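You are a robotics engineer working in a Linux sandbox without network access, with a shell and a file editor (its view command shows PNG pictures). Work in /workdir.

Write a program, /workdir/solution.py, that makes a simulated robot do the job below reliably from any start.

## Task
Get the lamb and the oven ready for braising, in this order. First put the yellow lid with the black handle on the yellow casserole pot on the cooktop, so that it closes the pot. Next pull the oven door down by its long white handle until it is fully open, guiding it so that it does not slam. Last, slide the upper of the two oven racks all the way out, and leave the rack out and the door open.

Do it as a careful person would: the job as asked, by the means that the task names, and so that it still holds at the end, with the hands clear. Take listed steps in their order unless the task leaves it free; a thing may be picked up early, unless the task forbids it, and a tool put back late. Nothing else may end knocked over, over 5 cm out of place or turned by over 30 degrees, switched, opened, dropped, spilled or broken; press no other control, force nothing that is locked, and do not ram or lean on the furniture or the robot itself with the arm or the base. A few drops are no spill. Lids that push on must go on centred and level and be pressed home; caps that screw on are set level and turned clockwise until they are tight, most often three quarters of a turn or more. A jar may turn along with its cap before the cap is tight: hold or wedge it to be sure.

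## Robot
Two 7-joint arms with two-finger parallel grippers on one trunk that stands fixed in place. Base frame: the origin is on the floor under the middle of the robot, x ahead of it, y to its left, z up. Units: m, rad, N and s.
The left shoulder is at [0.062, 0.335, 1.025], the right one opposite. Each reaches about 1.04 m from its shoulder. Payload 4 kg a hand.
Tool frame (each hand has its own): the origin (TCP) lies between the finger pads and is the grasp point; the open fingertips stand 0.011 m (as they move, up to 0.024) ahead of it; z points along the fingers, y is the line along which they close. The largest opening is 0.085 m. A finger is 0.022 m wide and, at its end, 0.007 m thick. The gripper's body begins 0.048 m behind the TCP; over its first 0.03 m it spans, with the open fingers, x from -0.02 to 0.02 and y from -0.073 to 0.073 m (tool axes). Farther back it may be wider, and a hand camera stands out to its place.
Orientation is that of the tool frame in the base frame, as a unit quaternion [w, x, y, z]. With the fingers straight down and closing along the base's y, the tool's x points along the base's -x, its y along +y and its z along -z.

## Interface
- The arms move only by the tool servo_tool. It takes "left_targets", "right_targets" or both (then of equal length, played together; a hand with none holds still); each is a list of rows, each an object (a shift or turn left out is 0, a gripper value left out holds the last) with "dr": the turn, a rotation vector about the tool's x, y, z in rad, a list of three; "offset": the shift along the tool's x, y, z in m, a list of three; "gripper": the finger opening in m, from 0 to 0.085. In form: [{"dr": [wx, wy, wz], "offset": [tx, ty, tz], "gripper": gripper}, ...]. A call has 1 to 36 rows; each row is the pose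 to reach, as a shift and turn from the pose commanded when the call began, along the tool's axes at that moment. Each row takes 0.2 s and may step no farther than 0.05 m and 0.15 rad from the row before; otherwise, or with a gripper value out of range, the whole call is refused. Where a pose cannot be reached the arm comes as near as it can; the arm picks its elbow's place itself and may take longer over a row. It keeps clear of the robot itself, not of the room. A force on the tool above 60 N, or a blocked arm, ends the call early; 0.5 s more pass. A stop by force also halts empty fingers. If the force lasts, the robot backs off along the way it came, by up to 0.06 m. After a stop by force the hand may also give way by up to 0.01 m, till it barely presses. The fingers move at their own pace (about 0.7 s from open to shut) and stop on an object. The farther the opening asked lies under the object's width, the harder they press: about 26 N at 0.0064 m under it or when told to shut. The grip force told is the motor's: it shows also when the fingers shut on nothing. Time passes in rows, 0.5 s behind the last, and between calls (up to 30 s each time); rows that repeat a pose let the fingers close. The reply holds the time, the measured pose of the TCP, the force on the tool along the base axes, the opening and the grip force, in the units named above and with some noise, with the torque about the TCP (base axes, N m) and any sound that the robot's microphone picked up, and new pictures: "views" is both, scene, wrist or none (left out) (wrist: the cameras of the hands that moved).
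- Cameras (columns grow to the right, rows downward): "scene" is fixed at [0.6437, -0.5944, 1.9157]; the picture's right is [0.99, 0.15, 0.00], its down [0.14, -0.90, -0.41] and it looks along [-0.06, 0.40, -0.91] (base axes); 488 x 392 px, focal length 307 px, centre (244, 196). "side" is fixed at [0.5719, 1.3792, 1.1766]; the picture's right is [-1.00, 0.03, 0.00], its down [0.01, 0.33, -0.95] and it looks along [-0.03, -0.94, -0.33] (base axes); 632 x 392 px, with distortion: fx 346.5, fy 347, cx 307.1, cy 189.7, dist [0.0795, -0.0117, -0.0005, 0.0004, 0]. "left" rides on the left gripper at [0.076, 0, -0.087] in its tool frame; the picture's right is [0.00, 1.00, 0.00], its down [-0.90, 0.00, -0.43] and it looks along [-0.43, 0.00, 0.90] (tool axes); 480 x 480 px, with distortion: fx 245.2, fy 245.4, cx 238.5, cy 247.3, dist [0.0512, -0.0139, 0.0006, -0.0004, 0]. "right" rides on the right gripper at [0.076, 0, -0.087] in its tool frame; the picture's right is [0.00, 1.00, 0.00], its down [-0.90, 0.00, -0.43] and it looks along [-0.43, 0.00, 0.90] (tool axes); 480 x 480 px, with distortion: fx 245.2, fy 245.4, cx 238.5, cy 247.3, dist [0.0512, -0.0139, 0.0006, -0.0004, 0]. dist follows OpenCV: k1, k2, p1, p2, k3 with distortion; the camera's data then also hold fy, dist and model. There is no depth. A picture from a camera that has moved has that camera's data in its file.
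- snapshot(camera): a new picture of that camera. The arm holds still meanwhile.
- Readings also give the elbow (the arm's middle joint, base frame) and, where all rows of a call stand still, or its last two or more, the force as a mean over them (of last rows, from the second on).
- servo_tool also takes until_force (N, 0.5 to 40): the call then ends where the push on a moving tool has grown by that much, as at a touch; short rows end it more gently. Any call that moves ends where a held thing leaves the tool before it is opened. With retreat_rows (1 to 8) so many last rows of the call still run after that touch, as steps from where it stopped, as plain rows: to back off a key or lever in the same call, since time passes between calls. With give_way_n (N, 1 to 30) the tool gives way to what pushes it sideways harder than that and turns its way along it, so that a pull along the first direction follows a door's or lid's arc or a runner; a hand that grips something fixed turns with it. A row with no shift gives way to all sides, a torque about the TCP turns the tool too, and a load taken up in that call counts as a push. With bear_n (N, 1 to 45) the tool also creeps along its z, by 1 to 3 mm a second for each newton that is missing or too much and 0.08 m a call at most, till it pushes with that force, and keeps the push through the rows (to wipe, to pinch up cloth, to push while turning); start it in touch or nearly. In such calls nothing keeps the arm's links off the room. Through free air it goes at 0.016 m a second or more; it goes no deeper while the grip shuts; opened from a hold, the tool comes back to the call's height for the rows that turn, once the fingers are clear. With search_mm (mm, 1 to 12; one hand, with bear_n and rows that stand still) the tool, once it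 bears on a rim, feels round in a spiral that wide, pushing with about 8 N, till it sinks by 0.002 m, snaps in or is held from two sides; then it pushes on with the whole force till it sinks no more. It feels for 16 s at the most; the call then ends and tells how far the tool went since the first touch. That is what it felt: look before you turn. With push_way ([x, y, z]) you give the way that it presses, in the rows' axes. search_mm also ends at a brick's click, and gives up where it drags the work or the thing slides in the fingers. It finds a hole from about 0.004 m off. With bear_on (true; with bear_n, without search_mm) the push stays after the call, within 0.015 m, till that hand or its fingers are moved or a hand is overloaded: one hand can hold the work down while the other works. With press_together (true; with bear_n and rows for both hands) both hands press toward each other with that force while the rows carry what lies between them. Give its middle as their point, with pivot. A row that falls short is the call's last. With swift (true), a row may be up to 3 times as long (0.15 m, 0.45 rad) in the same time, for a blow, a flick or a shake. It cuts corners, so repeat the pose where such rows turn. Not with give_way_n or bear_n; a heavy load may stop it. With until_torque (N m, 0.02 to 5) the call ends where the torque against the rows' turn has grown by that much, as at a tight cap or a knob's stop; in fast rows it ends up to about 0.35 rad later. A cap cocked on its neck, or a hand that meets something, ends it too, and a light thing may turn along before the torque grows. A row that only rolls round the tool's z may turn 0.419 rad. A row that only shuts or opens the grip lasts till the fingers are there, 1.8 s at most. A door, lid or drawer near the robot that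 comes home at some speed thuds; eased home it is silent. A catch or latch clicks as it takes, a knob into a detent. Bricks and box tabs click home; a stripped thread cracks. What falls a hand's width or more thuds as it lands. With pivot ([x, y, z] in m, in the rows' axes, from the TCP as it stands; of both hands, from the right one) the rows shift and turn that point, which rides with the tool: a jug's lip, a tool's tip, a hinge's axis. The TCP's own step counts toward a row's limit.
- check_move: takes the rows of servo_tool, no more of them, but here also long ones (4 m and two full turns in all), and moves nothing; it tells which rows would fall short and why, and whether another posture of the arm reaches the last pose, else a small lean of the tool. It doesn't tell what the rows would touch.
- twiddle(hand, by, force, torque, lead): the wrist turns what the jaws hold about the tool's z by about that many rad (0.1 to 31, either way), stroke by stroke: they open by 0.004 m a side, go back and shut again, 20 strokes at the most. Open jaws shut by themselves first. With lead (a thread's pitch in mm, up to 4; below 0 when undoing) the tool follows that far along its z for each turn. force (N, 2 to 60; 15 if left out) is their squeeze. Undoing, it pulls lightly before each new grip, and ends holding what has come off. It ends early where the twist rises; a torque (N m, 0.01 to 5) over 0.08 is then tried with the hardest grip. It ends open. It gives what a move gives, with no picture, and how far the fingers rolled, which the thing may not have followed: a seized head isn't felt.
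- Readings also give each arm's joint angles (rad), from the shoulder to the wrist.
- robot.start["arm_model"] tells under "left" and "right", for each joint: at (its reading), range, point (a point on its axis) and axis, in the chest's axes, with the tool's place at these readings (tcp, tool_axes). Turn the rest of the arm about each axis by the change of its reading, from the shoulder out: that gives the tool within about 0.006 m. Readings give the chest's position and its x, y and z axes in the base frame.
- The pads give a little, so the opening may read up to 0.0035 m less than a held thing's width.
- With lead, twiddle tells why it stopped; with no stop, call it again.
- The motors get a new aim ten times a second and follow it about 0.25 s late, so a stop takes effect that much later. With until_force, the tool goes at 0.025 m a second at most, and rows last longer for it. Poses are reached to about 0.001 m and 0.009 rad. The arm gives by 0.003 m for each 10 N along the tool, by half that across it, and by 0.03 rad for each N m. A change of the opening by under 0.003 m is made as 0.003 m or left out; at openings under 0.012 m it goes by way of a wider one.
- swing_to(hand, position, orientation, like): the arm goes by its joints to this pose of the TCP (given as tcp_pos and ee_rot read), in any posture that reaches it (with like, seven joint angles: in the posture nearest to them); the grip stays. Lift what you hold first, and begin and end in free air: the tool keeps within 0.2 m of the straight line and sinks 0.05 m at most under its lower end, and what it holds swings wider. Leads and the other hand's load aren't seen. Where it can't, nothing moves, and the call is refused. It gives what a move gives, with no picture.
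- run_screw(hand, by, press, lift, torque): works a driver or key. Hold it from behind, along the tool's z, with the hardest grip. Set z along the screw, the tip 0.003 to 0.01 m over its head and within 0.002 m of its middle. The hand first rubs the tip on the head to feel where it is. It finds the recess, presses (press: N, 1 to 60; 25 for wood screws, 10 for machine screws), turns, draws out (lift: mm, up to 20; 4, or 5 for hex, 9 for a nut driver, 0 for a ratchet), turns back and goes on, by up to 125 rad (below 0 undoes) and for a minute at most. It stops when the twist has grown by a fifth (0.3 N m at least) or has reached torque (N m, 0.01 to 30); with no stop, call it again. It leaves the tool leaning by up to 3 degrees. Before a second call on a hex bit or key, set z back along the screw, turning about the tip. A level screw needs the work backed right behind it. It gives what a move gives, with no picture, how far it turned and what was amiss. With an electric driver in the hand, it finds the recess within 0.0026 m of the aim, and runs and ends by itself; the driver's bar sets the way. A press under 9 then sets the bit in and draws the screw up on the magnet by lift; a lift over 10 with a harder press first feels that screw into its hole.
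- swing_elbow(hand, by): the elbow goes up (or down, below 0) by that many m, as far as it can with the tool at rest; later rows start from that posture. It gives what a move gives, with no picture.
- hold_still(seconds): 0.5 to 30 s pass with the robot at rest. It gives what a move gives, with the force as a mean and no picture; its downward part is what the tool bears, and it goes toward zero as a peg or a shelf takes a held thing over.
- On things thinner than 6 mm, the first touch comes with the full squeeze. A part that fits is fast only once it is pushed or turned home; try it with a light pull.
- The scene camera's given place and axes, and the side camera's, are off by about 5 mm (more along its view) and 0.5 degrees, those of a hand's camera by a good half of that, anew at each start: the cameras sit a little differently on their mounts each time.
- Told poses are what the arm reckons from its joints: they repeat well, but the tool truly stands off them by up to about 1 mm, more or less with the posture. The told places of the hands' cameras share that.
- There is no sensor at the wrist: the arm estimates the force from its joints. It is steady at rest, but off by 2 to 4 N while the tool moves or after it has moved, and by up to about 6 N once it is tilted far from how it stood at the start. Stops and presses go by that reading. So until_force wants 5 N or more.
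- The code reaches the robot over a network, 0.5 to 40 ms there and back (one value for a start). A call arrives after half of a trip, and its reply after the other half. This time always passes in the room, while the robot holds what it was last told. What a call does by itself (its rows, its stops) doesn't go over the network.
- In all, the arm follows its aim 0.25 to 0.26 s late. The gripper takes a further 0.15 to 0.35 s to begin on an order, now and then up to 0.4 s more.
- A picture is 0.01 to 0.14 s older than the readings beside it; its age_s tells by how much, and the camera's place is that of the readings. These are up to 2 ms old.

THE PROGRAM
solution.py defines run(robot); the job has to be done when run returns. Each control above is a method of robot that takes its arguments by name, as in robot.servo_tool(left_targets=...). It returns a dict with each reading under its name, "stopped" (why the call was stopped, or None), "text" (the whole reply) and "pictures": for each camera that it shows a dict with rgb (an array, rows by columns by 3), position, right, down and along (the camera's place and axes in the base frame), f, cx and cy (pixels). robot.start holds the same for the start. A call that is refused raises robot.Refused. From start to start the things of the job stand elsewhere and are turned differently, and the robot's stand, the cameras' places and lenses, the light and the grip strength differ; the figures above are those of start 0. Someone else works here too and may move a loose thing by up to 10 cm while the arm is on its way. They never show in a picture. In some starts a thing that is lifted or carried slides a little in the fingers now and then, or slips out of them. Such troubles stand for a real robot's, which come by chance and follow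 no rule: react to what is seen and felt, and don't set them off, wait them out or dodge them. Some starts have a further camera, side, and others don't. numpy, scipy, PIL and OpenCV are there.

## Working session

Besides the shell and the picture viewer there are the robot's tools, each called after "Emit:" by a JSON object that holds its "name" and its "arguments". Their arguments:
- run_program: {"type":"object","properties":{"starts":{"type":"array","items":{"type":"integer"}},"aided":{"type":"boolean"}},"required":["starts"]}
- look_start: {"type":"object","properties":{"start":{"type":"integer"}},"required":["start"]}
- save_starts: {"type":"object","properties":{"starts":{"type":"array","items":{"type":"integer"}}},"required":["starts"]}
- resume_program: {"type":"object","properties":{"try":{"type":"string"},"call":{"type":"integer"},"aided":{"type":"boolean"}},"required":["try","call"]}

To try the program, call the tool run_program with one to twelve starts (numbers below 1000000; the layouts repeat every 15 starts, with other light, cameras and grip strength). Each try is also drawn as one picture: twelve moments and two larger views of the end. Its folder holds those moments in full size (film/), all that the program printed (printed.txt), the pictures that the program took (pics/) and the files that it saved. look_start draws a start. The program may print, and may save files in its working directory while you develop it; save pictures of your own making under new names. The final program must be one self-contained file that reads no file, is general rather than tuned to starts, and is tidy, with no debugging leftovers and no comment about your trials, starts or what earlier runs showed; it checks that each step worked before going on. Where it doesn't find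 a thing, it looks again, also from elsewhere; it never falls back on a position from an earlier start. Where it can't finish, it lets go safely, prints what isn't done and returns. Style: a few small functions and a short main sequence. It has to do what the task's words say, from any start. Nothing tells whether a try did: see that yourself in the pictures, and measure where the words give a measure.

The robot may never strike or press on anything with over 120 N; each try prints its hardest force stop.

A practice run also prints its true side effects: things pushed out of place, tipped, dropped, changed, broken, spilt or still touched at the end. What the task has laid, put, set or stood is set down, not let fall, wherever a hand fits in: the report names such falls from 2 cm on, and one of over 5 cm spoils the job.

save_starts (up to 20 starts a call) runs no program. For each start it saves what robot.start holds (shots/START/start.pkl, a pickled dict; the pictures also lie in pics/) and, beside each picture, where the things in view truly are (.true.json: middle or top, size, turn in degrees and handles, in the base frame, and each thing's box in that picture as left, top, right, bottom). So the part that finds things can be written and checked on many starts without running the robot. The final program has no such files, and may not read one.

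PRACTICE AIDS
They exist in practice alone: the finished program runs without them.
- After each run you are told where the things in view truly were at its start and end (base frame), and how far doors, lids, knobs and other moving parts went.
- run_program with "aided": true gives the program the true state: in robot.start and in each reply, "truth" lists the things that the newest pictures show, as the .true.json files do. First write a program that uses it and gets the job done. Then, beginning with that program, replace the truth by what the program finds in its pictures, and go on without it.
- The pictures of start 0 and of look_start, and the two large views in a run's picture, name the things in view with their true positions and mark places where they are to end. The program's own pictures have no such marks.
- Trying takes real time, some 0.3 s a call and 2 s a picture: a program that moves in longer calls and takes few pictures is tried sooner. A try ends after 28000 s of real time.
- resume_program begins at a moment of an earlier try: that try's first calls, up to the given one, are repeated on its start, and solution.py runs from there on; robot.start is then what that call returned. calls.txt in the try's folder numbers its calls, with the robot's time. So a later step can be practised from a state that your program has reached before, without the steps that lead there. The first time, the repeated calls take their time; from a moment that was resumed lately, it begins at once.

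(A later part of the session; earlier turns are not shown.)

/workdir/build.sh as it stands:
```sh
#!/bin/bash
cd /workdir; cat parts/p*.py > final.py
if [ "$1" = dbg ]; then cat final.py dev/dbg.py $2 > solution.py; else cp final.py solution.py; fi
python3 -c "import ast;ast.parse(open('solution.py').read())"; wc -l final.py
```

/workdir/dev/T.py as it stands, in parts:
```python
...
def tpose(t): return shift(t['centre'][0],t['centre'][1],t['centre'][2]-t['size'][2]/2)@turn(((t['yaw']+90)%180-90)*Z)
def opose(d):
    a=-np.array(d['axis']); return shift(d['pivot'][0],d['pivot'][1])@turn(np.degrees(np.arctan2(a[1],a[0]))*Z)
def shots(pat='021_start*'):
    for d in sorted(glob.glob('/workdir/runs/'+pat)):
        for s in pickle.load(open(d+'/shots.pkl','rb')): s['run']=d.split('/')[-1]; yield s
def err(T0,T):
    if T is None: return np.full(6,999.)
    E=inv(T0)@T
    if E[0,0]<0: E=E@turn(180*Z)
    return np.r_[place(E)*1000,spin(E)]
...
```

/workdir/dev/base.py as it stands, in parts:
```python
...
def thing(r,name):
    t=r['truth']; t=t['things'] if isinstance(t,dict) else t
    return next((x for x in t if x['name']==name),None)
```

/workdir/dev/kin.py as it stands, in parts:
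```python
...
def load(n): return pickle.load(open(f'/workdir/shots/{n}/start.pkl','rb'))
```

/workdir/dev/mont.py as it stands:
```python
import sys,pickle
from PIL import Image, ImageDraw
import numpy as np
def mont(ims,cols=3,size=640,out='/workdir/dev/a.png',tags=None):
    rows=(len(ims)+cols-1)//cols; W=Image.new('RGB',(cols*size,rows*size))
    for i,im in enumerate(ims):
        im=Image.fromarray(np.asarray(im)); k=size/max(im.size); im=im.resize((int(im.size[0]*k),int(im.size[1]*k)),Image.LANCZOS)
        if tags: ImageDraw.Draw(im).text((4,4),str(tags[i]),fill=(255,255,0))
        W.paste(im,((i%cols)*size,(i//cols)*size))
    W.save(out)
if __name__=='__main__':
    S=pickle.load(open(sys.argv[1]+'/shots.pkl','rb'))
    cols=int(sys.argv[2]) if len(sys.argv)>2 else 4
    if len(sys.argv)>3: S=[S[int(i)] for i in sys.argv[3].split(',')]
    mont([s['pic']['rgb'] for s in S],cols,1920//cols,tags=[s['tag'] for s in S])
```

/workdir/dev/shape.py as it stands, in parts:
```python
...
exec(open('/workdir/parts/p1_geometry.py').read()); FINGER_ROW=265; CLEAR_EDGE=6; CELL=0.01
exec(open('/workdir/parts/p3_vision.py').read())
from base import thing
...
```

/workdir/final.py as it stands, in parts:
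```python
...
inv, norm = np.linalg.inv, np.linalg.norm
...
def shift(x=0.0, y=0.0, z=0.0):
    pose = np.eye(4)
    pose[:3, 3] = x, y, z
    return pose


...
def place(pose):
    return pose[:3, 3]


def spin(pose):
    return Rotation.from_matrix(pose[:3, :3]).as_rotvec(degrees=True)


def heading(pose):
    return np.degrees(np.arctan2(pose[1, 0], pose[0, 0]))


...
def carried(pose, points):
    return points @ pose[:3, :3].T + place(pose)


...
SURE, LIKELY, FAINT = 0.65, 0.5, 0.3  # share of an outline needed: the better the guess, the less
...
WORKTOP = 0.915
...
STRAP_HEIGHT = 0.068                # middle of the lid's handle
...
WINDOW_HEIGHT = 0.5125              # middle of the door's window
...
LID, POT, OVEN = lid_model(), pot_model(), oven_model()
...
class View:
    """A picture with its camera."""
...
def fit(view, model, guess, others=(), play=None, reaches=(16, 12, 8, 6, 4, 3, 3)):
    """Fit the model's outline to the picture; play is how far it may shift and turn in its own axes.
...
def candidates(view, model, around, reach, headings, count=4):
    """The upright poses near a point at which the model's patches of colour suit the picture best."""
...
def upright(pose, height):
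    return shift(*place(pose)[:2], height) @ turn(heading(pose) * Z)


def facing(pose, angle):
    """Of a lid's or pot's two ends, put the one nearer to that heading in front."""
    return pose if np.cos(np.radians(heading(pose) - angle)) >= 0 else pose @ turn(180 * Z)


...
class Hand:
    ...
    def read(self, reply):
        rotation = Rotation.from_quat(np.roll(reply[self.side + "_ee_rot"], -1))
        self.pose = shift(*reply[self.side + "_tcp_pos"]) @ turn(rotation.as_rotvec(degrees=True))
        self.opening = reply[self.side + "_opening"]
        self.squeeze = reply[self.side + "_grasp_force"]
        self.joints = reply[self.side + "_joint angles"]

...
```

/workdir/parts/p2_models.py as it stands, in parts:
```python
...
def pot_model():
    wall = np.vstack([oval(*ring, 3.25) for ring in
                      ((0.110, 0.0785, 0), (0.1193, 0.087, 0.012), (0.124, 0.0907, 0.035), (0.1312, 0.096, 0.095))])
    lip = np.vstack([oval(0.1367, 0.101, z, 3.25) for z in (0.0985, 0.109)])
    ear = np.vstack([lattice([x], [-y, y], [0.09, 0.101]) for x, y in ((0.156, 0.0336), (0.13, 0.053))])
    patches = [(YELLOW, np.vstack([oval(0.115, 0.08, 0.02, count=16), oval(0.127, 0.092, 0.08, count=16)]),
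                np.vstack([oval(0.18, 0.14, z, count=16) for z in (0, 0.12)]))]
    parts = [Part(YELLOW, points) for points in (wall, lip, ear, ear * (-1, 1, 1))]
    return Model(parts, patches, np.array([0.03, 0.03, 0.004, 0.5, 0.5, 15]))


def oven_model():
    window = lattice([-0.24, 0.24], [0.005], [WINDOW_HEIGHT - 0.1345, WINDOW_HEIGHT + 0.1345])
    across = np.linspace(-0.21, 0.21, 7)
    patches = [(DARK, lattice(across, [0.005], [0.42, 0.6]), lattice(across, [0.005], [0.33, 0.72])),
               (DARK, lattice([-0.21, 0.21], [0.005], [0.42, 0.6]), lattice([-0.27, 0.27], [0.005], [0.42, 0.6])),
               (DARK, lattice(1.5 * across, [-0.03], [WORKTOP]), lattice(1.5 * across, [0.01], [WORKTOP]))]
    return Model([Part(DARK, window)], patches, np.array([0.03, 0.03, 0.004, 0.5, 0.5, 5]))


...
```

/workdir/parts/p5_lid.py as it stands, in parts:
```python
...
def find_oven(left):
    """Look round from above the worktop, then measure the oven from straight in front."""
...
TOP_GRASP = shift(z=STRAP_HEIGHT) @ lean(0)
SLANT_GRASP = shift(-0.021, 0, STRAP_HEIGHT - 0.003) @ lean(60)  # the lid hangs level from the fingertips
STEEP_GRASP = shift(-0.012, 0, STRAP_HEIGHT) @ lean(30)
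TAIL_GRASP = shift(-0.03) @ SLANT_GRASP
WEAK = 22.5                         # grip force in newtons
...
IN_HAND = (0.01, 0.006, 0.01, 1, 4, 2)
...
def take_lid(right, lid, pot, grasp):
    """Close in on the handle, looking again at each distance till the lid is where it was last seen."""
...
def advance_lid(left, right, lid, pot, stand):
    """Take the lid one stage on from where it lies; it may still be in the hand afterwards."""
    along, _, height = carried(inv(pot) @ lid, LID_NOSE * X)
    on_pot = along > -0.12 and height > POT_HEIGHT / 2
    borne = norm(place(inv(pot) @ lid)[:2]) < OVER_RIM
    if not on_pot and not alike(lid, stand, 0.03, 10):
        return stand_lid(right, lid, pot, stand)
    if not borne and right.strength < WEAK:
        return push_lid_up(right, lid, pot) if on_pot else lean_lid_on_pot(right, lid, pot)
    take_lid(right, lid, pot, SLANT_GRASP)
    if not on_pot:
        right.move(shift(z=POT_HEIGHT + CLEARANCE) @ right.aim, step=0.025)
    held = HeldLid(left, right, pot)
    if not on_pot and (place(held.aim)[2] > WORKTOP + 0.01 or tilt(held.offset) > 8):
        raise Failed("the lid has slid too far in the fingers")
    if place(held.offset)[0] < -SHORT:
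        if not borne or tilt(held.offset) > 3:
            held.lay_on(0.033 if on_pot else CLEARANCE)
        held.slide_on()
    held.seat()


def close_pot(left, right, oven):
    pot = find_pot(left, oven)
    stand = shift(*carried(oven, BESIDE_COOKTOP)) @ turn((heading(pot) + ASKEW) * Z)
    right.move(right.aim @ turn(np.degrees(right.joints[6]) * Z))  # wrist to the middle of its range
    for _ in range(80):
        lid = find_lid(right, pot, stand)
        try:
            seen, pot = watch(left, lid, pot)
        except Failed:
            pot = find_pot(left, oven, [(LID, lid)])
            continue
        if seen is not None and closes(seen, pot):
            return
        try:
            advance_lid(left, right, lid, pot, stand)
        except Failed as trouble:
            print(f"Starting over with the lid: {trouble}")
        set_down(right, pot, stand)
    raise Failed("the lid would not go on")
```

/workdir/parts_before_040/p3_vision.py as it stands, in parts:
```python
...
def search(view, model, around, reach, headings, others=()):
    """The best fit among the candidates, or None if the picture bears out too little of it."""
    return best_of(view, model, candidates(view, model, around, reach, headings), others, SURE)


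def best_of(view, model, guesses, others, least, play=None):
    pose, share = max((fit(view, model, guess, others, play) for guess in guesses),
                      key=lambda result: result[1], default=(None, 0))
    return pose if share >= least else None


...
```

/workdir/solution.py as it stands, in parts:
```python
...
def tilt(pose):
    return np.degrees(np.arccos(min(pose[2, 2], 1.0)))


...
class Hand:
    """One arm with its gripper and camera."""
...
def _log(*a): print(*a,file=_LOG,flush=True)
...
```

```bash
cd /workdir; python3 - <<'E'
import cv2,numpy as np
ims=[cv2.imread(f'runs/049_start35/pics/{n}_left.png') for n in ('008','011','013')]
top=np.hstack([cv2.resize(i[60:270,120:360],None,fx=2.5,fy=2.5,interpolation=cv2.INTER_CUBIC) for i in ims])
bot=np.hstack(ims); bot=cv2.resize(bot,(top.shape[1],int(bot.shape[0]*top.shape[1]/bot.shape[1])))
cv2.imwrite('/tmp/v.png',np.vstack([top,bot]))
E
cat dev/T.py; cat dev/M.py; python3 dev/M.py '04[2-9]*' | cut -c1-250
```

```text
import sys,pickle,glob,time,json; sys.path.insert(0,'/workdir/dev')
for f in ('p1_geometry','p2_models','p3_vision'): exec(open(f'/workdir/parts/{f}.py').read())
from base import thing
from mont import mont
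np.set_printoptions(precision=1,suppress=True,linewidth=200)
def tpose(t): return shift(t['centre'][0],t['centre'][1],t['centre'][2]-t['size'][2]/2)@turn(((t['yaw']+90)%180-90)*Z)
def opose(d):
    a=-np.array(d['axis']); return shift(d['pivot'][0],d['pivot'][1])@turn(np.degrees(np.arctan2(a[1],a[0]))*Z)
def shots(pat='021_start*'):
    for d in sorted(glob.glob('/workdir/runs/'+pat)):
        for s in pickle.load(open(d+'/shots.pkl','rb')): s['run']=d.split('/')[-1]; yield s
def err(T0,T):
    if T is None: return np.full(6,999.)
    E=inv(T0)@T
    if E[0,0]<0: E=E@turn(180*Z)
    return np.r_[place(E)*1000,spin(E)]
def draw(view,items,scale=2):
    im=cv2.resize(view.picture['rgb'],None,fx=scale,fy=scale,interpolation=cv2.INTER_CUBIC)
    for k,(m,T) in enumerate(items):
        pts,nr,tg,w=edges(view,m,T,items[:k]+items[k+1:],3); px=view.pixels(carried(T,pts)); ms=abs(np.sum(px*nr,1)-tg)
        for p,ww,e in zip(px,w,ms):
            cv2.circle(im,tuple(np.rint((p+0.5)*scale-0.5).astype(int).tolist()),2,(0,0,255) if np.isnan(ww) else (0,200,0) if ww>0.3 and e<1.3 else (255,0,0),-1)
    return im
import re,glob,sys,numpy as np
D={}
for d in sorted(sum((glob.glob('/workdir/runs/'+p) for p in sys.argv[1:]),[])):
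    try: log=open(d+'/log.txt').read().split('\n')
    except: continue
    for l in log:
        m=re.search(r'LOOK (\d+) (\w+) (\w+)',l)
        if m: n,cam,tag=m.groups()
        m=re.match(r'\s+(lid|pot|oven) \[[^\]]*\] \S+ \S+ \[([^\]]*)\] (\S+)',l)
        if m: D.setdefault((tag,cam,m[1],m[3]),[]).append((float(m[2].split()[0]),d.split('/')[-1]+':'+n))
for k,v in sorted(D.items()):
    v.sort(); s=np.array([a for a,_ in v]); ok=[x for x in v if x[0]>=float(k[3])]; bad=[x for x in v if x[0]<float(k[3])]
    print(k,len(v),'med %.2f'%np.median(s),'lowest ok',ok[:3],'missed',len(bad),bad[-3:])
('advance_lid', 'left', 'lid', '0.3') 51 med 0.60 lowest ok [(0.38, '047_start13:23'), (0.45, '042_start68:11'), (0.46, '042_start9:21')] missed 0 []
('advance_lid', 'left', 'pot', '0.5') 51 med 0.83 lowest ok [(0.77, '046_start29:77'), (0.79, '048_start8:25'), (0.81, '046_start29:120')] missed 0 []
('close_pot', 'left', 'lid', '0.3') 427 med 0.88 lowest ok [(0.42, '047_start13:4'), (0.46, '049_start28:4'), (0.48, '046_start13:4')] missed 24 [(0.23, '047_start29:4'), (0.24, '042_start62:4'), (0.25, '049_start29:4')]
('close_pot', 'left', 'pot', '0.5') 427 med 0.83 lowest ok [(0.74, '046_start29:92'), (0.75, '046_start29:73'), (0.76, '046_start29:104')] missed 0 []
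('find_lid', 'right', 'lid', '0.65') 430 med 0.98 lowest ok [(0.65, '046_start29:274'), (0.79, '049_start37:44'), (0.82, '042_start68:3')] missed 104 [(0.63, '046_start29:259'), (0.64, '046_start29:144'), (0.64, '046_start29:221')]
('find_lid', 'scene', 'lid', '0.65') 105 med 0.88 lowest ok [(0.66, '046_start2:64'), (0.67, '049_start31:4'), (0.69, '048_start2:14')] missed 3 [(0.41, '046_start8:4'), (0.46, '048_start8:4'), (0.62, '048_start62:14')]
('find_oven', 'left', 'oven', '0.65') 56 med 1.00 lowest ok [(0.87, '042_start32:0'), (0.96, '048_start2:0'), (0.97, '046_start2:0')] missed 0 []
('find_pot', 'left', 'pot', '0.65') 30 med 0.88 lowest ok [(0.65, '049_start35:3'), (0.84, '042_start9:2'), (0.86, '046_start13:2')] missed 2 [(0.48, '049_start35:4'), (0.54, '049_start35:2')]
('lay_on', 'left', 'lid', '0.3') 22 med 0.22 lowest ok [(0.75, '046_start2:73'), (0.78, '049_start26:12'), (0.78, '049_start27:12')] missed 12 [(0.22, '046_start29:204'), (0.22, '046_start29:228'), (0.22, '046_start29:236')]
('lay_on', 'left', 'pot', '0.5') 22 med 0.81 lowest ok [(0.71, '046_start29:244'), (0.72, '046_start29:166'), (0.73, '046_start29:220')] missed 0 []
('seat', 'left', 'lid', '0.3') 27 med 0.73 lowest ok [(0.51, '047_start13:25'), (0.66, '042_start68:14'), (0.67, '048_start8:28')] missed 0 []
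('seat', 'left', 'pot', '0.5') 27 med 0.86 lowest ok [(0.83, '047_start29:26'), (0.83, '047_start29:27'), (0.83, '048_start8:27')] missed 0 []
('slide_on', 'left', 'lid', '0.3') 30 med 0.73 lowest ok [(0.4, '047_start13:24'), (0.63, '046_start2:74'), (0.66, '048_start8:26')] missed 0 []
('slide_on', 'left', 'pot', '0.5') 30 med 0.83 lowest ok [(0.75, '042_start62:17'), (0.75, '049_start31:15'), (0.77, '049_start27:13')] missed 0 []
('take_lid', 'right', 'lid', '0.5') 923 med 0.99 lowest ok [(0.7, '042_start34:6'), (0.74, '046_start13:7'), (0.77, '049_start29:6')] missed 0 []
```

View /tmp/v.png

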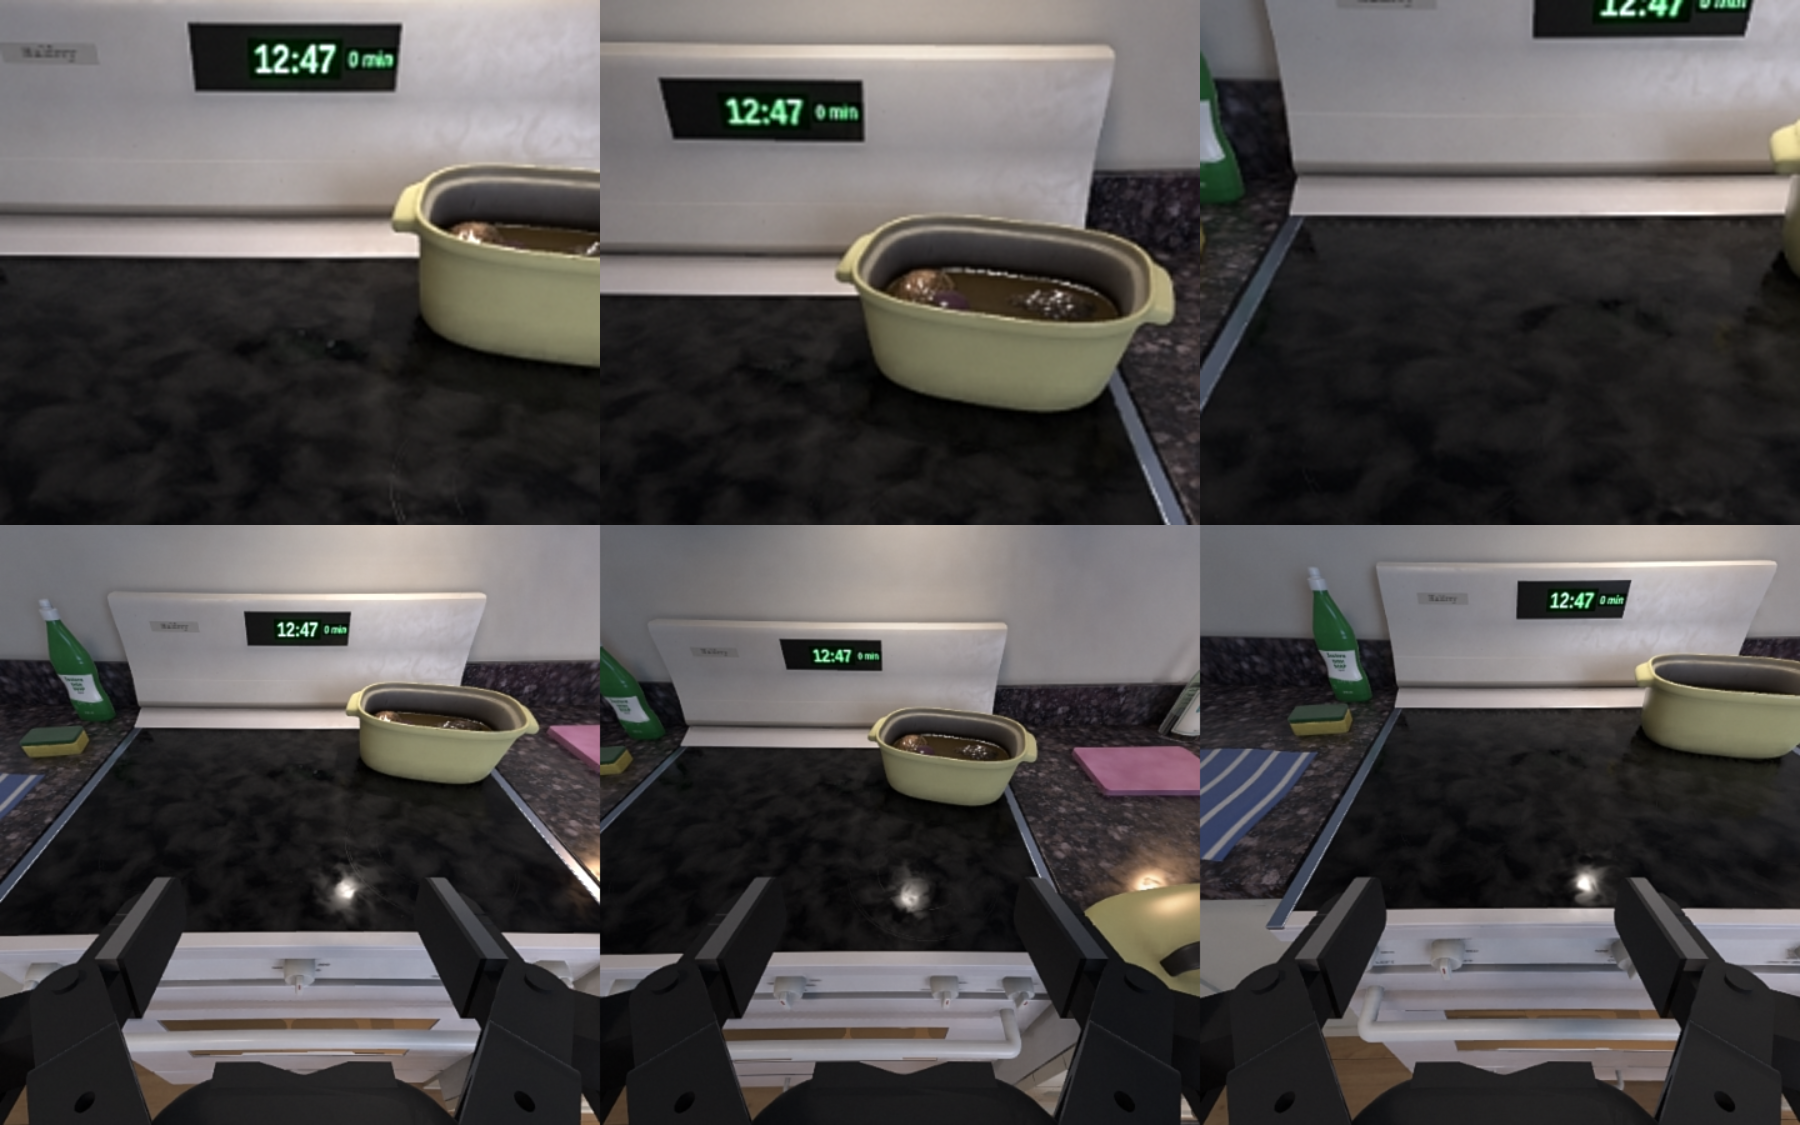

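```bash
cd /workdir; cat > /tmp/t1.py <<'E'
exec(open('/workdir/dev/T.py').read())
np.set_printoptions(precision=1)
for s in shots('049_start35'):
    if s['tag']!='find_pot': continue
    v=View(s['pic'],True); T0=tpose(thing(s['truth'],'casserole pot')) if 0 else tpose([t for t in s['truth'] if t['name']=='casserole pot'][0])
    print('cands',[err(T0,c) for c in candidates(v,POT,place(T0),0.35,np.arange(0,180,10))])
    for play in ([0.03,0.03,0.004,0.5,0.5,15],[0.03,0.03,0.008,1,1,15],[0.03,0.03,0.015,1,1,15],[0.03,0.03,0.03,3,3,15]):
        T,sh=fit(v,POT,T0,(),play); 
        R=[fit(v,POT,c,(),play) for c in candidates(v,POT,place(T0),0.35,np.arange(0,180,10))]; R.sort(key=lambda r:-r[1])
        print(play,err(T0,T),'%.2f'%sh,'|',err(T0,R[0][0]),'%.2f'%R[0][1])
E
python3 /tmp/t1.py
```

```text
cands [array([-35. , -60.6,   0. ,   0. ,   0. ,  20. ]), array([-72.3, -85.3,   0. ,   0. ,   0. ,  70. ]), array([ 32. , -64.6,   0. ,   0. ,   0. , -30. ]), array([ 23.3, -59.6,   0. ,   0. ,   0. , -40. ])]
[0.03, 0.03, 0.004, 0.5, 0.5, 15] [ 1.1 -3.7  9.  -0.3 -0.  -1.5] 0.84 | [ -1.1 -12.7   6.9  -0.3   0.   -9.8] 0.59
[0.03, 0.03, 0.008, 1, 1, 15] [ 2.2 -1.1 11.1 -0.7 -0.6 -0.6] 0.88 | [ 1.  -5.5  9.6 -0.7 -0.3 -4. ] 0.89
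[0.03, 0.03, 0.015, 1, 1, 15] [ 2.5  0.2 11.7 -0.5 -0.6 -0.3] 0.88 | [ 1.3 -3.6 10.5 -0.6 -0.3 -3.8] 0.85
[0.03, 0.03, 0.03, 3, 3, 15] [ 2.8 -0.6 11.4 -0.9 -1.   0.4] 0.87 | [ 2.  -3.3 10.2 -1.4 -1.3  2.3] 0.94
cands [array([-43.7, -55.6,   0. ,   0. ,   0. ,  80. ]), array([-35. , -60.6,   0. ,   0. ,   0. ,  30. ]), array([-12.7, -62. ,   0. ,   0. ,   0. , -20. ]), array([ 40.6, -69.6,   0. ,   0. ,   0. , -20. ])]
[0.03, 0.03, 0.004, 0.5, 0.5, 15] [ 1.6 -4.7  6.4 -0.2 -0.   0.5] 0.70 | [ 0.7 -7.1  6.5 -0.2 -0.  -2.2] 0.66
[0.03, 0.03, 0.008, 1, 1, 15] [ 1.6 -0.  11.1 -0.6 -0.1 -0.4] 0.94 | [ 1.5 -1.4 10.4 -0.7  0.  -1.2] 0.92
[0.03, 0.03, 0.015, 1, 1, 15] [ 1.7  2.3 12.9 -0.4 -0.3 -0.9] 0.89 | [ 1.6  0.6 12.1 -0.5 -0.1 -1.7] 0.92
[0.03, 0.03, 0.03, 3, 3, 15] [ 2.4 -0.6 11.5 -1.4 -0.9  0.7] 0.90 | [ 2.1 -3.3 10.  -1.9 -0.5 -0.2] 0.93
cands [array([  -1.7, -102.9,    0. ,    0. ,    0. ,  -20. ]), array([  -1.7, -102.9,    0. ,    0. ,    0. ,  -40. ]), array([-36.3, -82.9,   0. ,   0. ,   0. ,  50. ]), array([-43.7, -55.6,   0. ,   0. ,   0. , -40. ])]
[0.03, 0.03, 0.004, 0.5, 0.5, 15] [ 0.1 -6.1  8.9 -0.3 -0.1 -2.7] 0.89 | [ -9.1 -24.2   4.3  -0.3   0.1 -16.9] 0.49
[0.03, 0.03, 0.008, 1, 1, 15] [ 1.6 -2.5 10.5 -0.4 -0.4 -1.6] 0.89 | [ -2.5 -12.6   8.   -0.5   0.7 -15. ] 0.77
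[0.03, 0.03, 0.015, 1, 1, 15] [ 2.3 -0.6 11.2 -0.2 -0.4 -1.6] 0.89 | [ 0.2 -9.5  8.6 -0.7  0.3 -8.4] 0.88
[0.03, 0.03, 0.03, 3, 3, 15] [ 2.4 -0.5 11.2 -0.3 -0.9  0.2] 0.92 | [ -3.3 -29.2   1.6  -3.1   0.4  -7.4] 0.78
```

```bash
cd /workdir; cat dev/base.py | head -30; ls dev; cat > /tmp/t2.py <<'E'
exec(open('/workdir/dev/T.py').read())
import collections
C=collections.defaultdict(dict)
for d in sorted(glob.glob('/workdir/runs/0[3-4]*')):
    try: S=pickle.load(open(d+'/shots.pkl','rb'))
    except Exception: continue
    st=int(d.split('start')[-1])
    n=collections.Counter()
    for s in S:
        if not s['truth']: continue
        k=(s['tag'],s['cam']); n[k]+=1
        if s['tag'] in('find_pot','find_oven') and n[k]<=3 or s['tag'] in ('close_pot',) and n[k]<=1:
            s['run']=d.split('/')[-1]; C[k+(n[k],)][st]=s
for k in C: print(k,len(C[k]),sorted(C[k]))
pickle.dump(dict(C),open('/tmp/C.pkl','wb'))
E
python3 /tmp/t2.py
```

```text
import numpy as np, pickle, time
from scipy.spatial.transform import Rotation as Rot
np.set_printoptions(precision=4,suppress=True,linewidth=200)
UP=np.array([0,0,1.])
def unit(v): v=np.asarray(v,float); return v/np.linalg.norm(v)
def rot(axis,a):
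    x,y,z=axis; K=np.array([[0,-z,y],[z,0,-x],[-y,x,0]]); return np.eye(3)+np.sin(a)*K+(1-np.cos(a))*K@K
def frame(z,x):
    z=unit(z); x=unit(x-z*np.dot(x,z)); return np.column_stack([x,np.cross(z,x),z])
def q2R(q): return Rot.from_quat(q,scalar_first=True).as_matrix()
def R2q(R): return Rot.from_matrix(R).as_quat(scalar_first=True).tolist()
def rv(R): return Rot.from_matrix(R).as_rotvec()
CAMP=np.array([0.076,0,-0.087]); CAMR=np.array([[0,1,0],[-0.9023,0,-0.4312],[-0.4312,0,0.9023]]).T
def lookpose(eye,target,xhint):
    al=unit(np.array(target)-eye); dn=unit(-np.array(xhint)+al*np.dot(xhint,al)); rt=np.cross(dn,al)
    R=np.column_stack([rt,dn,al])@CAMR.T; R=Rot.from_matrix(R).as_matrix()
    return eye-R@CAMP,R
SHOTS=[]
class Hand:
    def __init__(s,robot,name):
        s.robot=robot;s.name=name;s.take(robot.start); s.cp,s.cR=s.p,s.R
    def take(s,r):
        n=s.name; s.r=r; s.p=np.array(r[n+'_tcp_pos']); s.R=q2R(r[n+'_ee_rot']); s.q=np.array(r[n+'_joint angles'])
        s.F=np.array(r[n+'_contact_force']); s.T=np.array(r[n+'_torque']); s.op=r[n+'_opening']
        return r
    def log(s,tag=''):
        print(f'{tag} t={s.r["time_s"]} p={s.p} z={s.R[:,2]} F={s.F} T={s.T} op={s.op} gf={s.r[s.name+"_grasp_force"]} q={s.q} stop={s.r["stopped"]}', [l for l in s.r['text'].split('\n') if not l.startswith(("left","right","chest","time_s","stopped"))])
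    def rows(s,poses,grip=None,**kw):
        rows=[dict(offset=(s.cR.T@(x[0]-s.cp)).tolist(),dr=rv(s.cR.T@x[1]).tolist(),**({'gripper':float(x[2])} if len(x)>2 else {})) for x in poses]
        if grip is not None: rows[0]['gripper']=grip
B.sh
H.py
L.sh
M.py
S.py
T.py
W.sh
a.png
base.py
c1.py
c2.py
c3.py
c4.py
c5.py
c6.py
c7.py
c8.py
cam.py
da.png
da.py
dbg.py
e1.py
e10.py
e11.py
e12.py
e13.py
e14.py
e2.py
e3.py
e4.py
e5.py
e6.py
e7.py
e8.py
e9.py
grip.py
k1.py
k2.py
k3.py
k4.py
kin.py
m_left.png
m_right.png
m_scene.png
m_side.png
mont.py
shape.py
srs.py
summ.py
t1.py
t2.py
t3.py
t4.py
t5.py
v1.py
v2.py
x1.py
x2.py
x3.py
x4.py
x5.py
x6.py
x7.py
('find_oven', 'left', 1) 43 [0, 1, 2, 3, 4, 5, 7, 8, 9, 10, 11, 13, 14, 15, 16, 17, 18, 19, 20, 21, 22, 25, 26, 27, 28, 29, 30, 31, 32, 33, 34, 35, 36, 37, 47, 51, 54, 58, 62, 65, 68, 71, 72]
('find_oven', 'left', 2) 43 [0, 1, 2, 3, 4, 5, 7, 8, 9, 10, 11, 13, 14, 15, 16, 17, 18, 19, 20, 21, 22, 25, 26, 27, 28, 29, 30, 31, 32, 33, 34, 35, 36, 37, 47, 51, 54, 58, 62, 65, 68, 71, 72]
('find_pot', 'left', 1) 37 [0, 2, 4, 5, 7, 8, 9, 10, 11, 13, 14, 15, 16, 17, 18, 19, 20, 21, 22, 25, 26, 27, 28, 29, 30, 31, 32, 33, 34, 35, 36, 37, 51, 58, 62, 68, 72]
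('close_pot', 'left', 1) 30 [2, 4, 5, 8, 9, 10, 11, 13, 16, 17, 18, 19, 20, 21, 22, 25, 26, 27, 28, 29, 31, 32, 33, 34, 36, 37, 51, 62, 68, 72]
('find_pot', 'left', 2) 2 [20, 35]
('find_oven', 'left', 3) 1 [47]
('find_pot', 'left', 3) 1 [35]
```

```bash
cd /workdir; cat > /tmp/t3.py <<'E'
exec(open('/workdir/dev/T.py').read())
from multiprocessing import Pool
C=pickle.load(open('/tmp/C.pkl','rb'))
def named(s,n): return [t for t in s['truth'] if t['name']==n][0]
def perturb(pic,rng,k=1.0):
    p=dict(pic); R=Rotation.from_rotvec(rng.normal(0,0.3*k,3),degrees=True).as_matrix()
    for key in('right','down','along'): p[key]=R@np.array(p[key])
    p['position']=np.array(p['position'])+rng.normal(0,0.003*k,3)
    return p
PL=[[0.03,0.03,0.004,0.5,0.5,15],[0.03,0.03,0.008,1,1,15],[0.04,0.04,0.01,0.7,0.7,20]]
def job(a):
    st,seed=a; s=C['find_pot','left',1][st]; rng=np.random.default_rng(st*10+seed)
    v=View(perturb(s['pic'],rng,1.3 if seed else 0),True); T0=tpose(named(s,'casserole pot')); oven=opose(named(s,'oven door'))
    cs=candidates(v,POT,carried(oven,np.array([0,-0.25,WORKTOP])),0.35,np.arange(0,180,10)); out=[]
    for pl in PL:
        R=[fit(v,POT,c,(),pl) for c in cs]; b=max(R,key=lambda r:r[1]); out.append([b[1],*err(T0,b[0])])
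        b2=fit(v,POT,b[0],(),pl); out.append([b2[1],*err(T0,b2[0])])
    return out
if __name__=='__main__':
    t=time.time()
    with Pool(2) as P: O=np.array(P.map(job,[(st,k) for st in C['find_pot','left',1] for k in range(4)]))
    np.set_printoptions(precision=2)
    for k in range(O.shape[1]):
        o=O[:,k]; print(PL[k//2],'twice' if k%2 else 'once ','fail',(o[:,0]<SURE).sum(),'/',len(o),'min',np.sort(o[:,0])[:4],'rms',np.sqrt((o[:,1:]**2).mean(0)),'max',abs(o[:,1:]).max(0))
    print(time.time()-t)
E
OMP_NUM_THREADS=1 OPENBLAS_NUM_THREADS=1 python3 /tmp/t3.py
```

```text
[0.03, 0.03, 0.004, 0.5, 0.5, 15] once  fail 11 / 148 min [0.47 0.48 0.48 0.49] rms [ 7.45 10.43  3.85  0.19  0.15  4.42] max [27.15 45.81 11.33  0.37  0.35 20.83]
[0.03, 0.03, 0.004, 0.5, 0.5, 15] twice fail 9 / 148 min [0.44 0.45 0.45 0.47] rms [6.57 8.13 4.94 0.3  0.28 2.29] max [26.31 39.44 14.11  0.55  0.64 17.67]
[0.03, 0.03, 0.008, 1, 1, 15] once  fail 4 / 148 min [0.48 0.49 0.64 0.65] rms [5.82 7.3  5.54 0.5  0.4  2.82] max [18.13 46.25 15.36  0.96  0.9  19.9 ]
[0.03, 0.03, 0.008, 1, 1, 15] twice fail 1 / 148 min [0.61 0.84 0.86 0.86] rms [5.94 5.22 6.21 0.64 0.62 0.71] max [25.28 23.45 16.73  1.27  1.42  2.14]
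[0.04, 0.04, 0.01, 0.7, 0.7, 20] once  fail 0 / 148 min [0.68 0.82 0.86 0.86] rms [5.99 5.33 6.21 0.26 0.27 1.54] max [26.63 30.27 17.04  0.5   0.6   4.45]
[0.04, 0.04, 0.01, 0.7, 0.7, 20] twice fail 0 / 148 min [0.84 0.86 0.86 0.86] rms [5.67 4.54 6.83 0.4  0.47 0.72] max [17.95 13.43 24.73  0.79  1.07  2.25]
65.4645926952362
```

```bash
cd /workdir; cat > /tmp/t4.py <<'E'
exec(open('/workdir/dev/T.py').read())
exec(open('/workdir/parts/p5_lid.py').read())
from multiprocessing import Pool
import collections
def named(s,n):
    t=[t for t in s['truth'] or [] if t['name']==n]; return t[0] if t else None
def perturb(pic,rng,k=1.0):
    p=dict(pic); R=Rotation.from_rotvec(rng.normal(0,0.3*k,3),degrees=True).as_matrix()
    for key in('right','down','along'): p[key]=R@np.array(p[key])
    p['position']=np.array(p['position'])+rng.normal(0,0.003*k,3)
    return p
SH={}
for d in sorted(glob.glob('/workdir/runs/0[3-4]*')):
    try: S=pickle.load(open(d+'/shots.pkl','rb'))
    except Exception: continue
    st=int(d.split('start')[-1])
    for s in S:
        if s['cam']=='left' and s['tag'] in('slide_on','close_pot'):
            l,p=named(s,'casserole lid'),named(s,'casserole pot')
            if l and p and abs(l['centre'][2]-1.06)<0.004 and l['tilt']==0 and abs(l['centre'][0]-p['centre'][0])<0.04: SH[s['tag'],st]=s
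print(collections.Counter(k[0] for k in SH))
PL=[[0.03,0.03,0.004,0.5,0.5,15],[0.04,0.04,0.01,0.7,0.7,20],[0.04,0.04,0.01,0.5,0.5,20],[0.04,0.04,0.007,0.5,0.5,20]]
def job(a):
    key,seed=a; s=SH[key]; rng=np.random.default_rng(key[1]*10+seed)
    v=View(perturb(s['pic'],rng,1.0 if seed else 0),True); P0=facing(tpose(named(s,'casserole pot')),0); L0=facing(tpose(named(s,'casserole lid')),0)@shift(z=0.0)
    out=[]
    for pl in PL:
        P=P0
        for _ in range(3):
            P,sh=fit(v,POT,upright(P,place(P)[2]),[(LID,L0)],pl)
        L,sl=fit(v,LID,L0,[(POT,P)],IN_HAND); P=upright(P,place(P)[2])
        rel=inv(P)@L; rel0=inv(P0)@L0
        aim=shift(*(L0-L)[:3]@(0,0,STRAP_HEIGHT,1))@P
        out.append([sh,sl,*(1000*(place(rel)-place(rel0))),*(spin(rel)-spin(rel0)),*(1000*place(inv(P0)@aim))])
    return out
if __name__=='__main__':
    np.set_printoptions(precision=1)
    for tag in('slide_on','close_pot'):
        with Pool(2) as P: O=np.array(P.map(job,[(key,k) for key in SH if key[0]==tag for k in range(4)]))
        for k in range(O.shape[1]):
            o=O[:,k]; print(tag,PL[k],len(o),'min %.2f %.2f'%(o[:,0].min(),o[:,1].min()),'\n   mean',o[:,2:].mean(0),'\n   sd  ',o[:,2:].std(0),'\n   max ',abs(o[:,2:]).max(0))
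E
OMP_NUM_THREADS=1 OPENBLAS_NUM_THREADS=1 python3 /tmp/t4.py
```

```text
Counter({'close_pot': 30, 'slide_on': 27})
slide_on [0.03, 0.03, 0.004, 0.5, 0.5, 15] 108 min 0.73 0.36 
   mean [ 0.3 -0.2  1.4 -0.6  0.1  0.3 -0.5 -0.6 -1.4] 
   sd   [0.7 2.1 1.1 0.2 0.5 0.8 1.1 2.  1.1] 
   max  [2.2 5.4 3.9 1.2 2.5 2.6 3.7 5.9 3.8]
slide_on [0.04, 0.04, 0.01, 0.7, 0.7, 20] 108 min 0.74 0.36 
   mean [ 0.3 -0.1  1.5 -0.6  0.1  0.3 -0.5 -0.6 -1.5] 
   sd   [0.6 2.1 1.2 0.2 0.5 0.7 1.1 2.1 1.2] 
   max  [2.1 5.6 3.9 1.2 2.6 2.5 3.8 5.9 3.9]
slide_on [0.04, 0.04, 0.01, 0.5, 0.5, 20] 108 min 0.74 0.36 
   mean [ 0.3 -0.1  1.5 -0.6  0.1  0.3 -0.5 -0.6 -1.5] 
   sd   [0.6 2.1 1.2 0.2 0.5 0.8 1.1 2.1 1.2] 
   max  [2.1 5.6 3.8 1.2 2.6 2.6 3.8 5.9 3.8]
slide_on [0.04, 0.04, 0.007, 0.5, 0.5, 20] 108 min 0.75 0.36 
   mean [ 0.3 -0.2  1.5 -0.6  0.1  0.3 -0.5 -0.6 -1.5] 
   sd   [0.7 2.1 1.2 0.2 0.5 0.8 1.1 2.1 1.2] 
   max  [2.2 5.6 3.8 1.2 2.6 2.6 3.8 5.9 3.8]
close_pot [0.03, 0.03, 0.004, 0.5, 0.5, 15] 120 min 0.76 0.61 
   mean [-0.1 -1.2  1.3 -0.6 -0.1 -0.1  0.2  0.5 -1.3] 
   sd   [0.5 1.8 0.7 0.2 0.3 0.5 0.7 1.9 0.7] 
   max  [1.3 5.5 2.9 1.2 0.9 1.4 2.  5.4 2.8]
close_pot [0.04, 0.04, 0.01, 0.7, 0.7, 20] 120 min 0.79 0.61 
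   mean [-0.2 -1.1  1.4 -0.6 -0.1 -0.2  0.2  0.4 -1.4] 
   sd   [0.5 1.9 0.7 0.2 0.3 0.5 0.7 2.  0.7] 
   max  [1.4 5.5 2.9 1.2 0.9 1.4 2.  5.3 2.9]
close_pot [0.04, 0.04, 0.01, 0.5, 0.5, 20] 120 min 0.79 0.61 
   mean [-0.1 -1.1  1.4 -0.6 -0.1 -0.1  0.2  0.4 -1.4] 
   sd   [0.5 1.9 0.7 0.2 0.3 0.5 0.7 2.  0.7] 
   max  [1.4 5.6 2.9 1.2 0.9 1.4 2.  5.4 2.9]
close_pot [0.04, 0.04, 0.007, 0.5, 0.5, 20] 120 min 0.79 0.61 
   mean [-0.1 -1.1  1.4 -0.6 -0.1 -0.1  0.2  0.4 -1.4] 
   sd   [0.5 1.9 0.7 0.2 0.3 0.5 0.7 2.  0.7] 
   max  [1.3 5.5 2.9 1.2 0.9 1.4 2.  5.4 2.9]
```

```bash
cd /workdir; cat > /tmp/t5.py <<'E'
exec(open('/workdir/dev/T.py').read())
from multiprocessing import Pool
C=pickle.load(open('/tmp/C.pkl','rb'))
def named(s,n): return [t for t in s['truth'] if t['name']==n][0]
def perturb(pic,rng,k=1.0):
    p=dict(pic); R=Rotation.from_rotvec(rng.normal(0,0.3*k,3),degrees=True).as_matrix()
    for key in('right','down','along'): p[key]=R@np.array(p[key])
    p['position']=np.array(p['position'])+rng.normal(0,0.003*k,3)
    return p
PL=[[0.03,0.03,0.004,0.5,0.5,5],[0.04,0.04,0.01,0.7,0.7,5],[0.04,0.04,0.02,1,1,5]]
def job(a):
    n,st,seed=a; s=C['find_oven','left',n][st]; rng=np.random.default_rng(st*10+seed)
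    v=View(perturb(s['pic'],rng,1.3 if seed else 0),True); T0=opose(named(s,'oven door'))
    cs=candidates(v,OVEN,0.75*X,0.55,np.arange(0,180,4)) if n==1 else candidates(v,OVEN,place(T0),0.3,heading(T0)+np.arange(-12,13,4)); out=[]
    for pl in PL:
        R=[fit(v,OVEN,c,(),pl) for c in cs]; b=max(R,key=lambda r:r[1]); out.append([b[1],*err(T0,upright(b[0]@shift(z=WINDOW_HEIGHT),0))])
        b2=fit(v,OVEN,b[0],(),pl); out.append([b2[1],*err(T0,upright(b2[0]@shift(z=WINDOW_HEIGHT),0))])
    return out
if __name__=='__main__':
    np.set_printoptions(precision=2)
    for n in (2,1):
      t=time.time()
      J=[(n,st,k) for st in C['find_oven','left',n] for k in range(3 if n==2 else 2) if st!=47]
      with Pool(2) as P: O=np.array(P.map(job,J))
      nat=np.array([j[2]==0 for j in J])
      for k in range(O.shape[1]):
        o=O[:,k]; e=o[:,[1,2,6]]; print(n,PL[k//2],'twice' if k%2 else 'once ','fail',(o[:,0]<SURE).sum(),'/',len(o),'min',np.sort(o[:,0])[:3],'NAT mean',e[nat].mean(0),'sd',e[nat].std(0),'max',abs(e[nat]).max(0),'PERT sd',e[~nat].std(0),'max',abs(e[~nat]).max(0))
      print(time.time()-t)
E
OMP_NUM_THREADS=1 OPENBLAS_NUM_THREADS=1 python3 /tmp/t5.py
```

```text
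2 [0.03, 0.03, 0.004, 0.5, 0.5, 5] once  fail 0 / 126 min [0.85 0.85 0.86] NAT mean [-1.53 -1.82  0.02] sd [3.12 3.03 0.26] max [ 8.14 10.83  0.56] PERT sd [6.14 7.22 0.55] max [23.02 19.5   1.61]
2 [0.03, 0.03, 0.004, 0.5, 0.5, 5] twice fail 0 / 126 min [0.86 0.86 0.87] NAT mean [-1.51 -1.92  0.01] sd [3.05 2.99 0.26] max [ 7.95 10.54  0.54] PERT sd [5.94 6.65 0.51] max [20.79 17.45  1.42]
2 [0.04, 0.04, 0.01, 0.7, 0.7, 5] once  fail 0 / 126 min [1. 1. 1.] NAT mean [-1.5  -1.92  0.01] sd [3.08 3.   0.26] max [ 8.   10.5   0.53] PERT sd [5.73 6.3  0.52] max [15.93 17.13  1.48]
2 [0.04, 0.04, 0.01, 0.7, 0.7, 5] twice fail 0 / 126 min [1. 1. 1.] NAT mean [-1.46 -2.04 -0.02] sd [3.04 2.97 0.27] max [ 7.81 10.43  0.58] PERT sd [5.58 6.14 0.49] max [15.52 16.63  1.26]
2 [0.04, 0.04, 0.02, 1, 1, 5] once  fail 0 / 126 min [1. 1. 1.] NAT mean [-1.47 -2.   -0.01] sd [3.06 2.98 0.26] max [ 7.84 10.44  0.56] PERT sd [5.63 6.19 0.5 ] max [15.69 16.76  1.33]
2 [0.04, 0.04, 0.02, 1, 1, 5] twice fail 0 / 126 min [1. 1. 1.] NAT mean [-1.42 -2.08 -0.03] sd [3.01 2.95 0.27] max [ 7.82 10.43  0.62] PERT sd [5.49 6.1  0.49] max [15.26 16.52  1.11]
27.6398766040802
1 [0.03, 0.03, 0.004, 0.5, 0.5, 5] once  fail 4 / 84 min [0.56 0.56 0.56] NAT mean [-0.87  1.33 -0.12] sd [4.21 3.48 0.21] max [11.55  7.95  0.6 ] PERT sd [34.27  7.75  0.48] max [220.88  17.85   1.18]
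1 [0.03, 0.03, 0.004, 0.5, 0.5, 5] twice fail 1 / 84 min [0.58 0.86 0.89] NAT mean [-1.1  -0.07 -0.05] sd [4.08 3.38 0.19] max [11.81  8.82  0.48] PERT sd [34.39  8.01  0.46] max [222.56  19.71   1.1 ]
1 [0.04, 0.04, 0.01, 0.7, 0.7, 5] once  fail 0 / 84 min [0.93 0.97 0.99] NAT mean [-1.35 -1.72 -0.02] sd [3.89 3.13 0.18] max [11.62 10.05  0.47] PERT sd [7.12 7.67 0.48] max [19.01 20.44  1.32]
1 [0.04, 0.04, 0.01, 0.7, 0.7, 5] twice fail 0 / 84 min [0.99 0.99 0.99] NAT mean [-1.43 -2.55  0.01] sd [3.84 3.07 0.18] max [11.37 10.89  0.46] PERT sd [6.95 7.59 0.46] max [18.57 21.17  1.16]
1 [0.04, 0.04, 0.02, 1, 1, 5] once  fail 0 / 84 min [0.99 0.99 0.99] NAT mean [-1.43 -2.64 -0.  ] sd [3.83 3.07 0.18] max [11.34 11.03  0.48] PERT sd [6.96 7.51 0.46] max [18.69 20.96  1.16]
1 [0.04, 0.04, 0.02, 1, 1, 5] twice fail 0 / 84 min [0.99 0.99 0.99] NAT mean [-1.46 -2.66  0.01] sd [3.79 3.02 0.17] max [11.25 10.9   0.47] PERT sd [6.86 7.32 0.44] max [18.25 20.25  1.08]
19.39559555053711
```

```bash
cd /workdir; python3 - <<'E'
import re
p='parts/p2_models.py'; s=open(p).read()
a='np.array([0.03, 0.03, 0.004, 0.5, 0.5, 15])'; assert a in s
s=s.replace(a,'np.array([0.04, 0.04, 0.01, 0.7, 0.7, 20])')
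a='np.array([0.03, 0.03, 0.004, 0.5, 0.5, 5])'; assert a in s
s=s.replace(a,'np.array([0.04, 0.04, 0.01, 0.7, 0.7, 5])')
open(p,'w').write(s)
p='parts/p3_vision.py'; s=open(p).read()
a='''    return best_of(view, model, candidates(view, model, around, reach, headings), others, SURE)
'''
b='''    rough = [fit(view, model, guess, others)[0] for guess in candidates(view, model, around, reach, headings)]
    return best_of(view, model, rough, others, SURE)
'''
assert a in s
s=s.replace(a,b); open(p,'w').write(s)
E
python3 - <<'E'
import re,glob,numpy as np
for d in sorted(glob.glob('/workdir/runs/03[5-9]*')+glob.glob('/workdir/runs/04[0-9]*')):
    try: log=open(d+'/log.txt').read().split('\n')
    except: continue
    out=[];g=''
    for l in log:
        m=re.search(r' r take_lid.* g(\d+)',l)
        if m: g=m[1]
        m=re.search(r'LOOK.* lid \[([^\]]*)\] (\S+) (\S+)',l)
        if m: tt=m[3]
        m=re.search(r'HELD off \[([^\]]*)\] \[([^\]]*)\] aim-pot \[([^\]]*)\] aimz (\S+)',l)
        if m:
            o,s,a=(np.array(m[k].split(),float) for k in (1,2,3))
            if o[0]<-250: out.append('(p%.0f T%s x%.0f z%s)'%(s[1],tt,a[0]*.866+a[1]*.5,m[4]))
    if out: print(d.split('/')[-1],'g'+g,*out[:7])
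E
```

```text
035_start13 g21 (p2 T1 x-2 z16.8) (p-4 T5 x-2 z4.1)
035_start16 g24 (p-3 T3 x-3 z3.6)
035_start17 g37 (p-1 T1 x-3 z-0.4)
035_start18 g23 (p-3 T3 x-0 z1.8)
035_start19 g35 (p-0 T1 x-1 z-1.7)
035_start20 g44 (p1 T0 x0 z-2.3)
035_start21 g43 (p-1 T2 x-3 z-1.6)
035_start22 g40 (p-1 T1 x4 z2.6)
042_start32 g30 (p-1 T2 x-5 z4.0)
042_start34 g24 (p-2 T3 x1 z0.9)
042_start51 g38 (p1 T1 x-5 z-2.1)
042_start62 g30 (p0 T0 x-1 z-2.6)
042_start68 g45 (p-1 T2 x1 z-0.7)
042_start72 g42 (p-0 T1 x-2 z0.3)
042_start9 g41 (p-1 T1 x0 z0.5)
046_start2 g22 (p-3 T4 x-2 z2.1)
049_start25 g38 (p-1 T2 x-0 z-3.8)
049_start26 g38 (p-2 T3 x-1 z-3.0)
049_start27 g43 (p-0 T1 x-4 z0.3)
049_start28 g26 (p-5 T6 x2 z0.7)
049_start31 g33 (p0 T0 x-1 z6.7)
049_start33 g38 (p-1 T2 x-0 z-3.2)
049_start36 g30 (p-0 T1 x-2 z1.3)
049_start37 g29 (p-10 T11 x4 z2.3) (p-10 T10 x4 z2.2) (p-8 T9 x3 z2.7) (p-10 T10 x4 z3.8) (p-10 T11 x5 z3.5) (p-8 T8 x3 z1.7)
```

```bash
cd /workdir; cat dev/x6.py; cat dev/x7.py; python3 - <<'E'
p='parts/p5_lid.py'; s=open(p).read()
a='SLANT_GRASP = shift(-0.021,'; assert a in s
s=s.replace(a,'SLANT_GRASP = shift(-0.023,')
a='TAIL_GRASP = shift(-0.03) @'; assert a in s
s=s.replace(a,'TAIL_GRASP = shift(-0.028) @')
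a='tilt(held.offset) > 8)'; assert a in s
s=s.replace(a,'tilt(held.offset) > 20)')
open(p,'w').write(s)
E
cat > dev/x8.py <<'E'
# lid only, with a forced error of the grasp along the handle
_otl=take_lid
def take_lid(right,lid,pot,grasp):
    if grasp is SLANT_GRASP and place(lid)[2]<0.95:
        grasp=shift(_DX)@grasp; _log('   FORCED',_DX)
    return _otl(right,lid,pot,grasp)
def run(robot):
    global _DX
    left, right = Hand(robot, "left"), Hand(robot, "right")
    l=[t for t in (robot.start['truth']['things'] if isinstance(robot.start['truth'],dict) else robot.start['truth']) if t['name']=='casserole lid'][0]
    _DX={48:0.006,-138:0.009}.get(round(l['yaw']),-0.008)
    print('DX',_DX)
    try: close_pot(left,right,find_oven(left)); print('closed')
    except Failed as t: print('FAILED',t)
E
sed -i 's/for _ in range(80):/for _ in range(ROUNDS):/' parts/p5_lid.py; sed -i 's/^IN_HAND = .*/&\nROUNDS = 80/' parts/p5_lid.py; echo "ROUNDS=7" >> dev/x8.py; ./build.sh dbg dev/x8.py; grep -n "ROUNDS" solution.py
```

```text
# ---- experiment: lid only, few rounds
_ofl=find_lid; _cnt=[0]
def find_lid(*a):
    _cnt[0]+=1
    if _cnt[0]>12: raise Failed('too many rounds')
    return _ofl(*a)
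def open_door(left,oven): raise Failed('lid only, rounds %d'%_cnt[0])

# ---- experiment: lid only, few rounds
_ofl=find_lid; _cnt=[0]
def find_lid(*a):
    _cnt[0]+=1
    if _cnt[0]>12: raise Failed('too many rounds')
    return _ofl(*a)
def open_door(left,oven): raise Failed('lid only, rounds %d'%_cnt[0])
WEAK=100
798 final.py
445:ROUNDS = 80
621:    for _ in range(ROUNDS):
854:ROUNDS=7
```

```bash
cd /workdir; sed -i 's/for _ in range(ROUNDS):/for _ in range(80):/; /^ROUNDS = 80$/d' parts/p5_lid.py; sed -i '/^ROUNDS=7/d' dev/x8.py; ./build.sh dbg "dev/x6.py dev/x8.py"; grep -c ROUNDS solution.py; grep -n "_GRASP = \|> 20" solution.py
```

```text
797 final.py
0
431:TOP_GRASP = shift(z=STRAP_HEIGHT) @ lean(0)
432:SLANT_GRASP = shift(-0.023, 0, STRAP_HEIGHT - 0.003) @ lean(60)  # the lid hangs level from the fingertips
433:STEEP_GRASP = shift(-0.012, 0, STRAP_HEIGHT) @ lean(30)
434:TAIL_GRASP = shift(-0.028) @ SLANT_GRASP
607:    if not on_pot and (place(held.aim)[2] > WORKTOP + 0.01 or tilt(held.offset) > 20):
```

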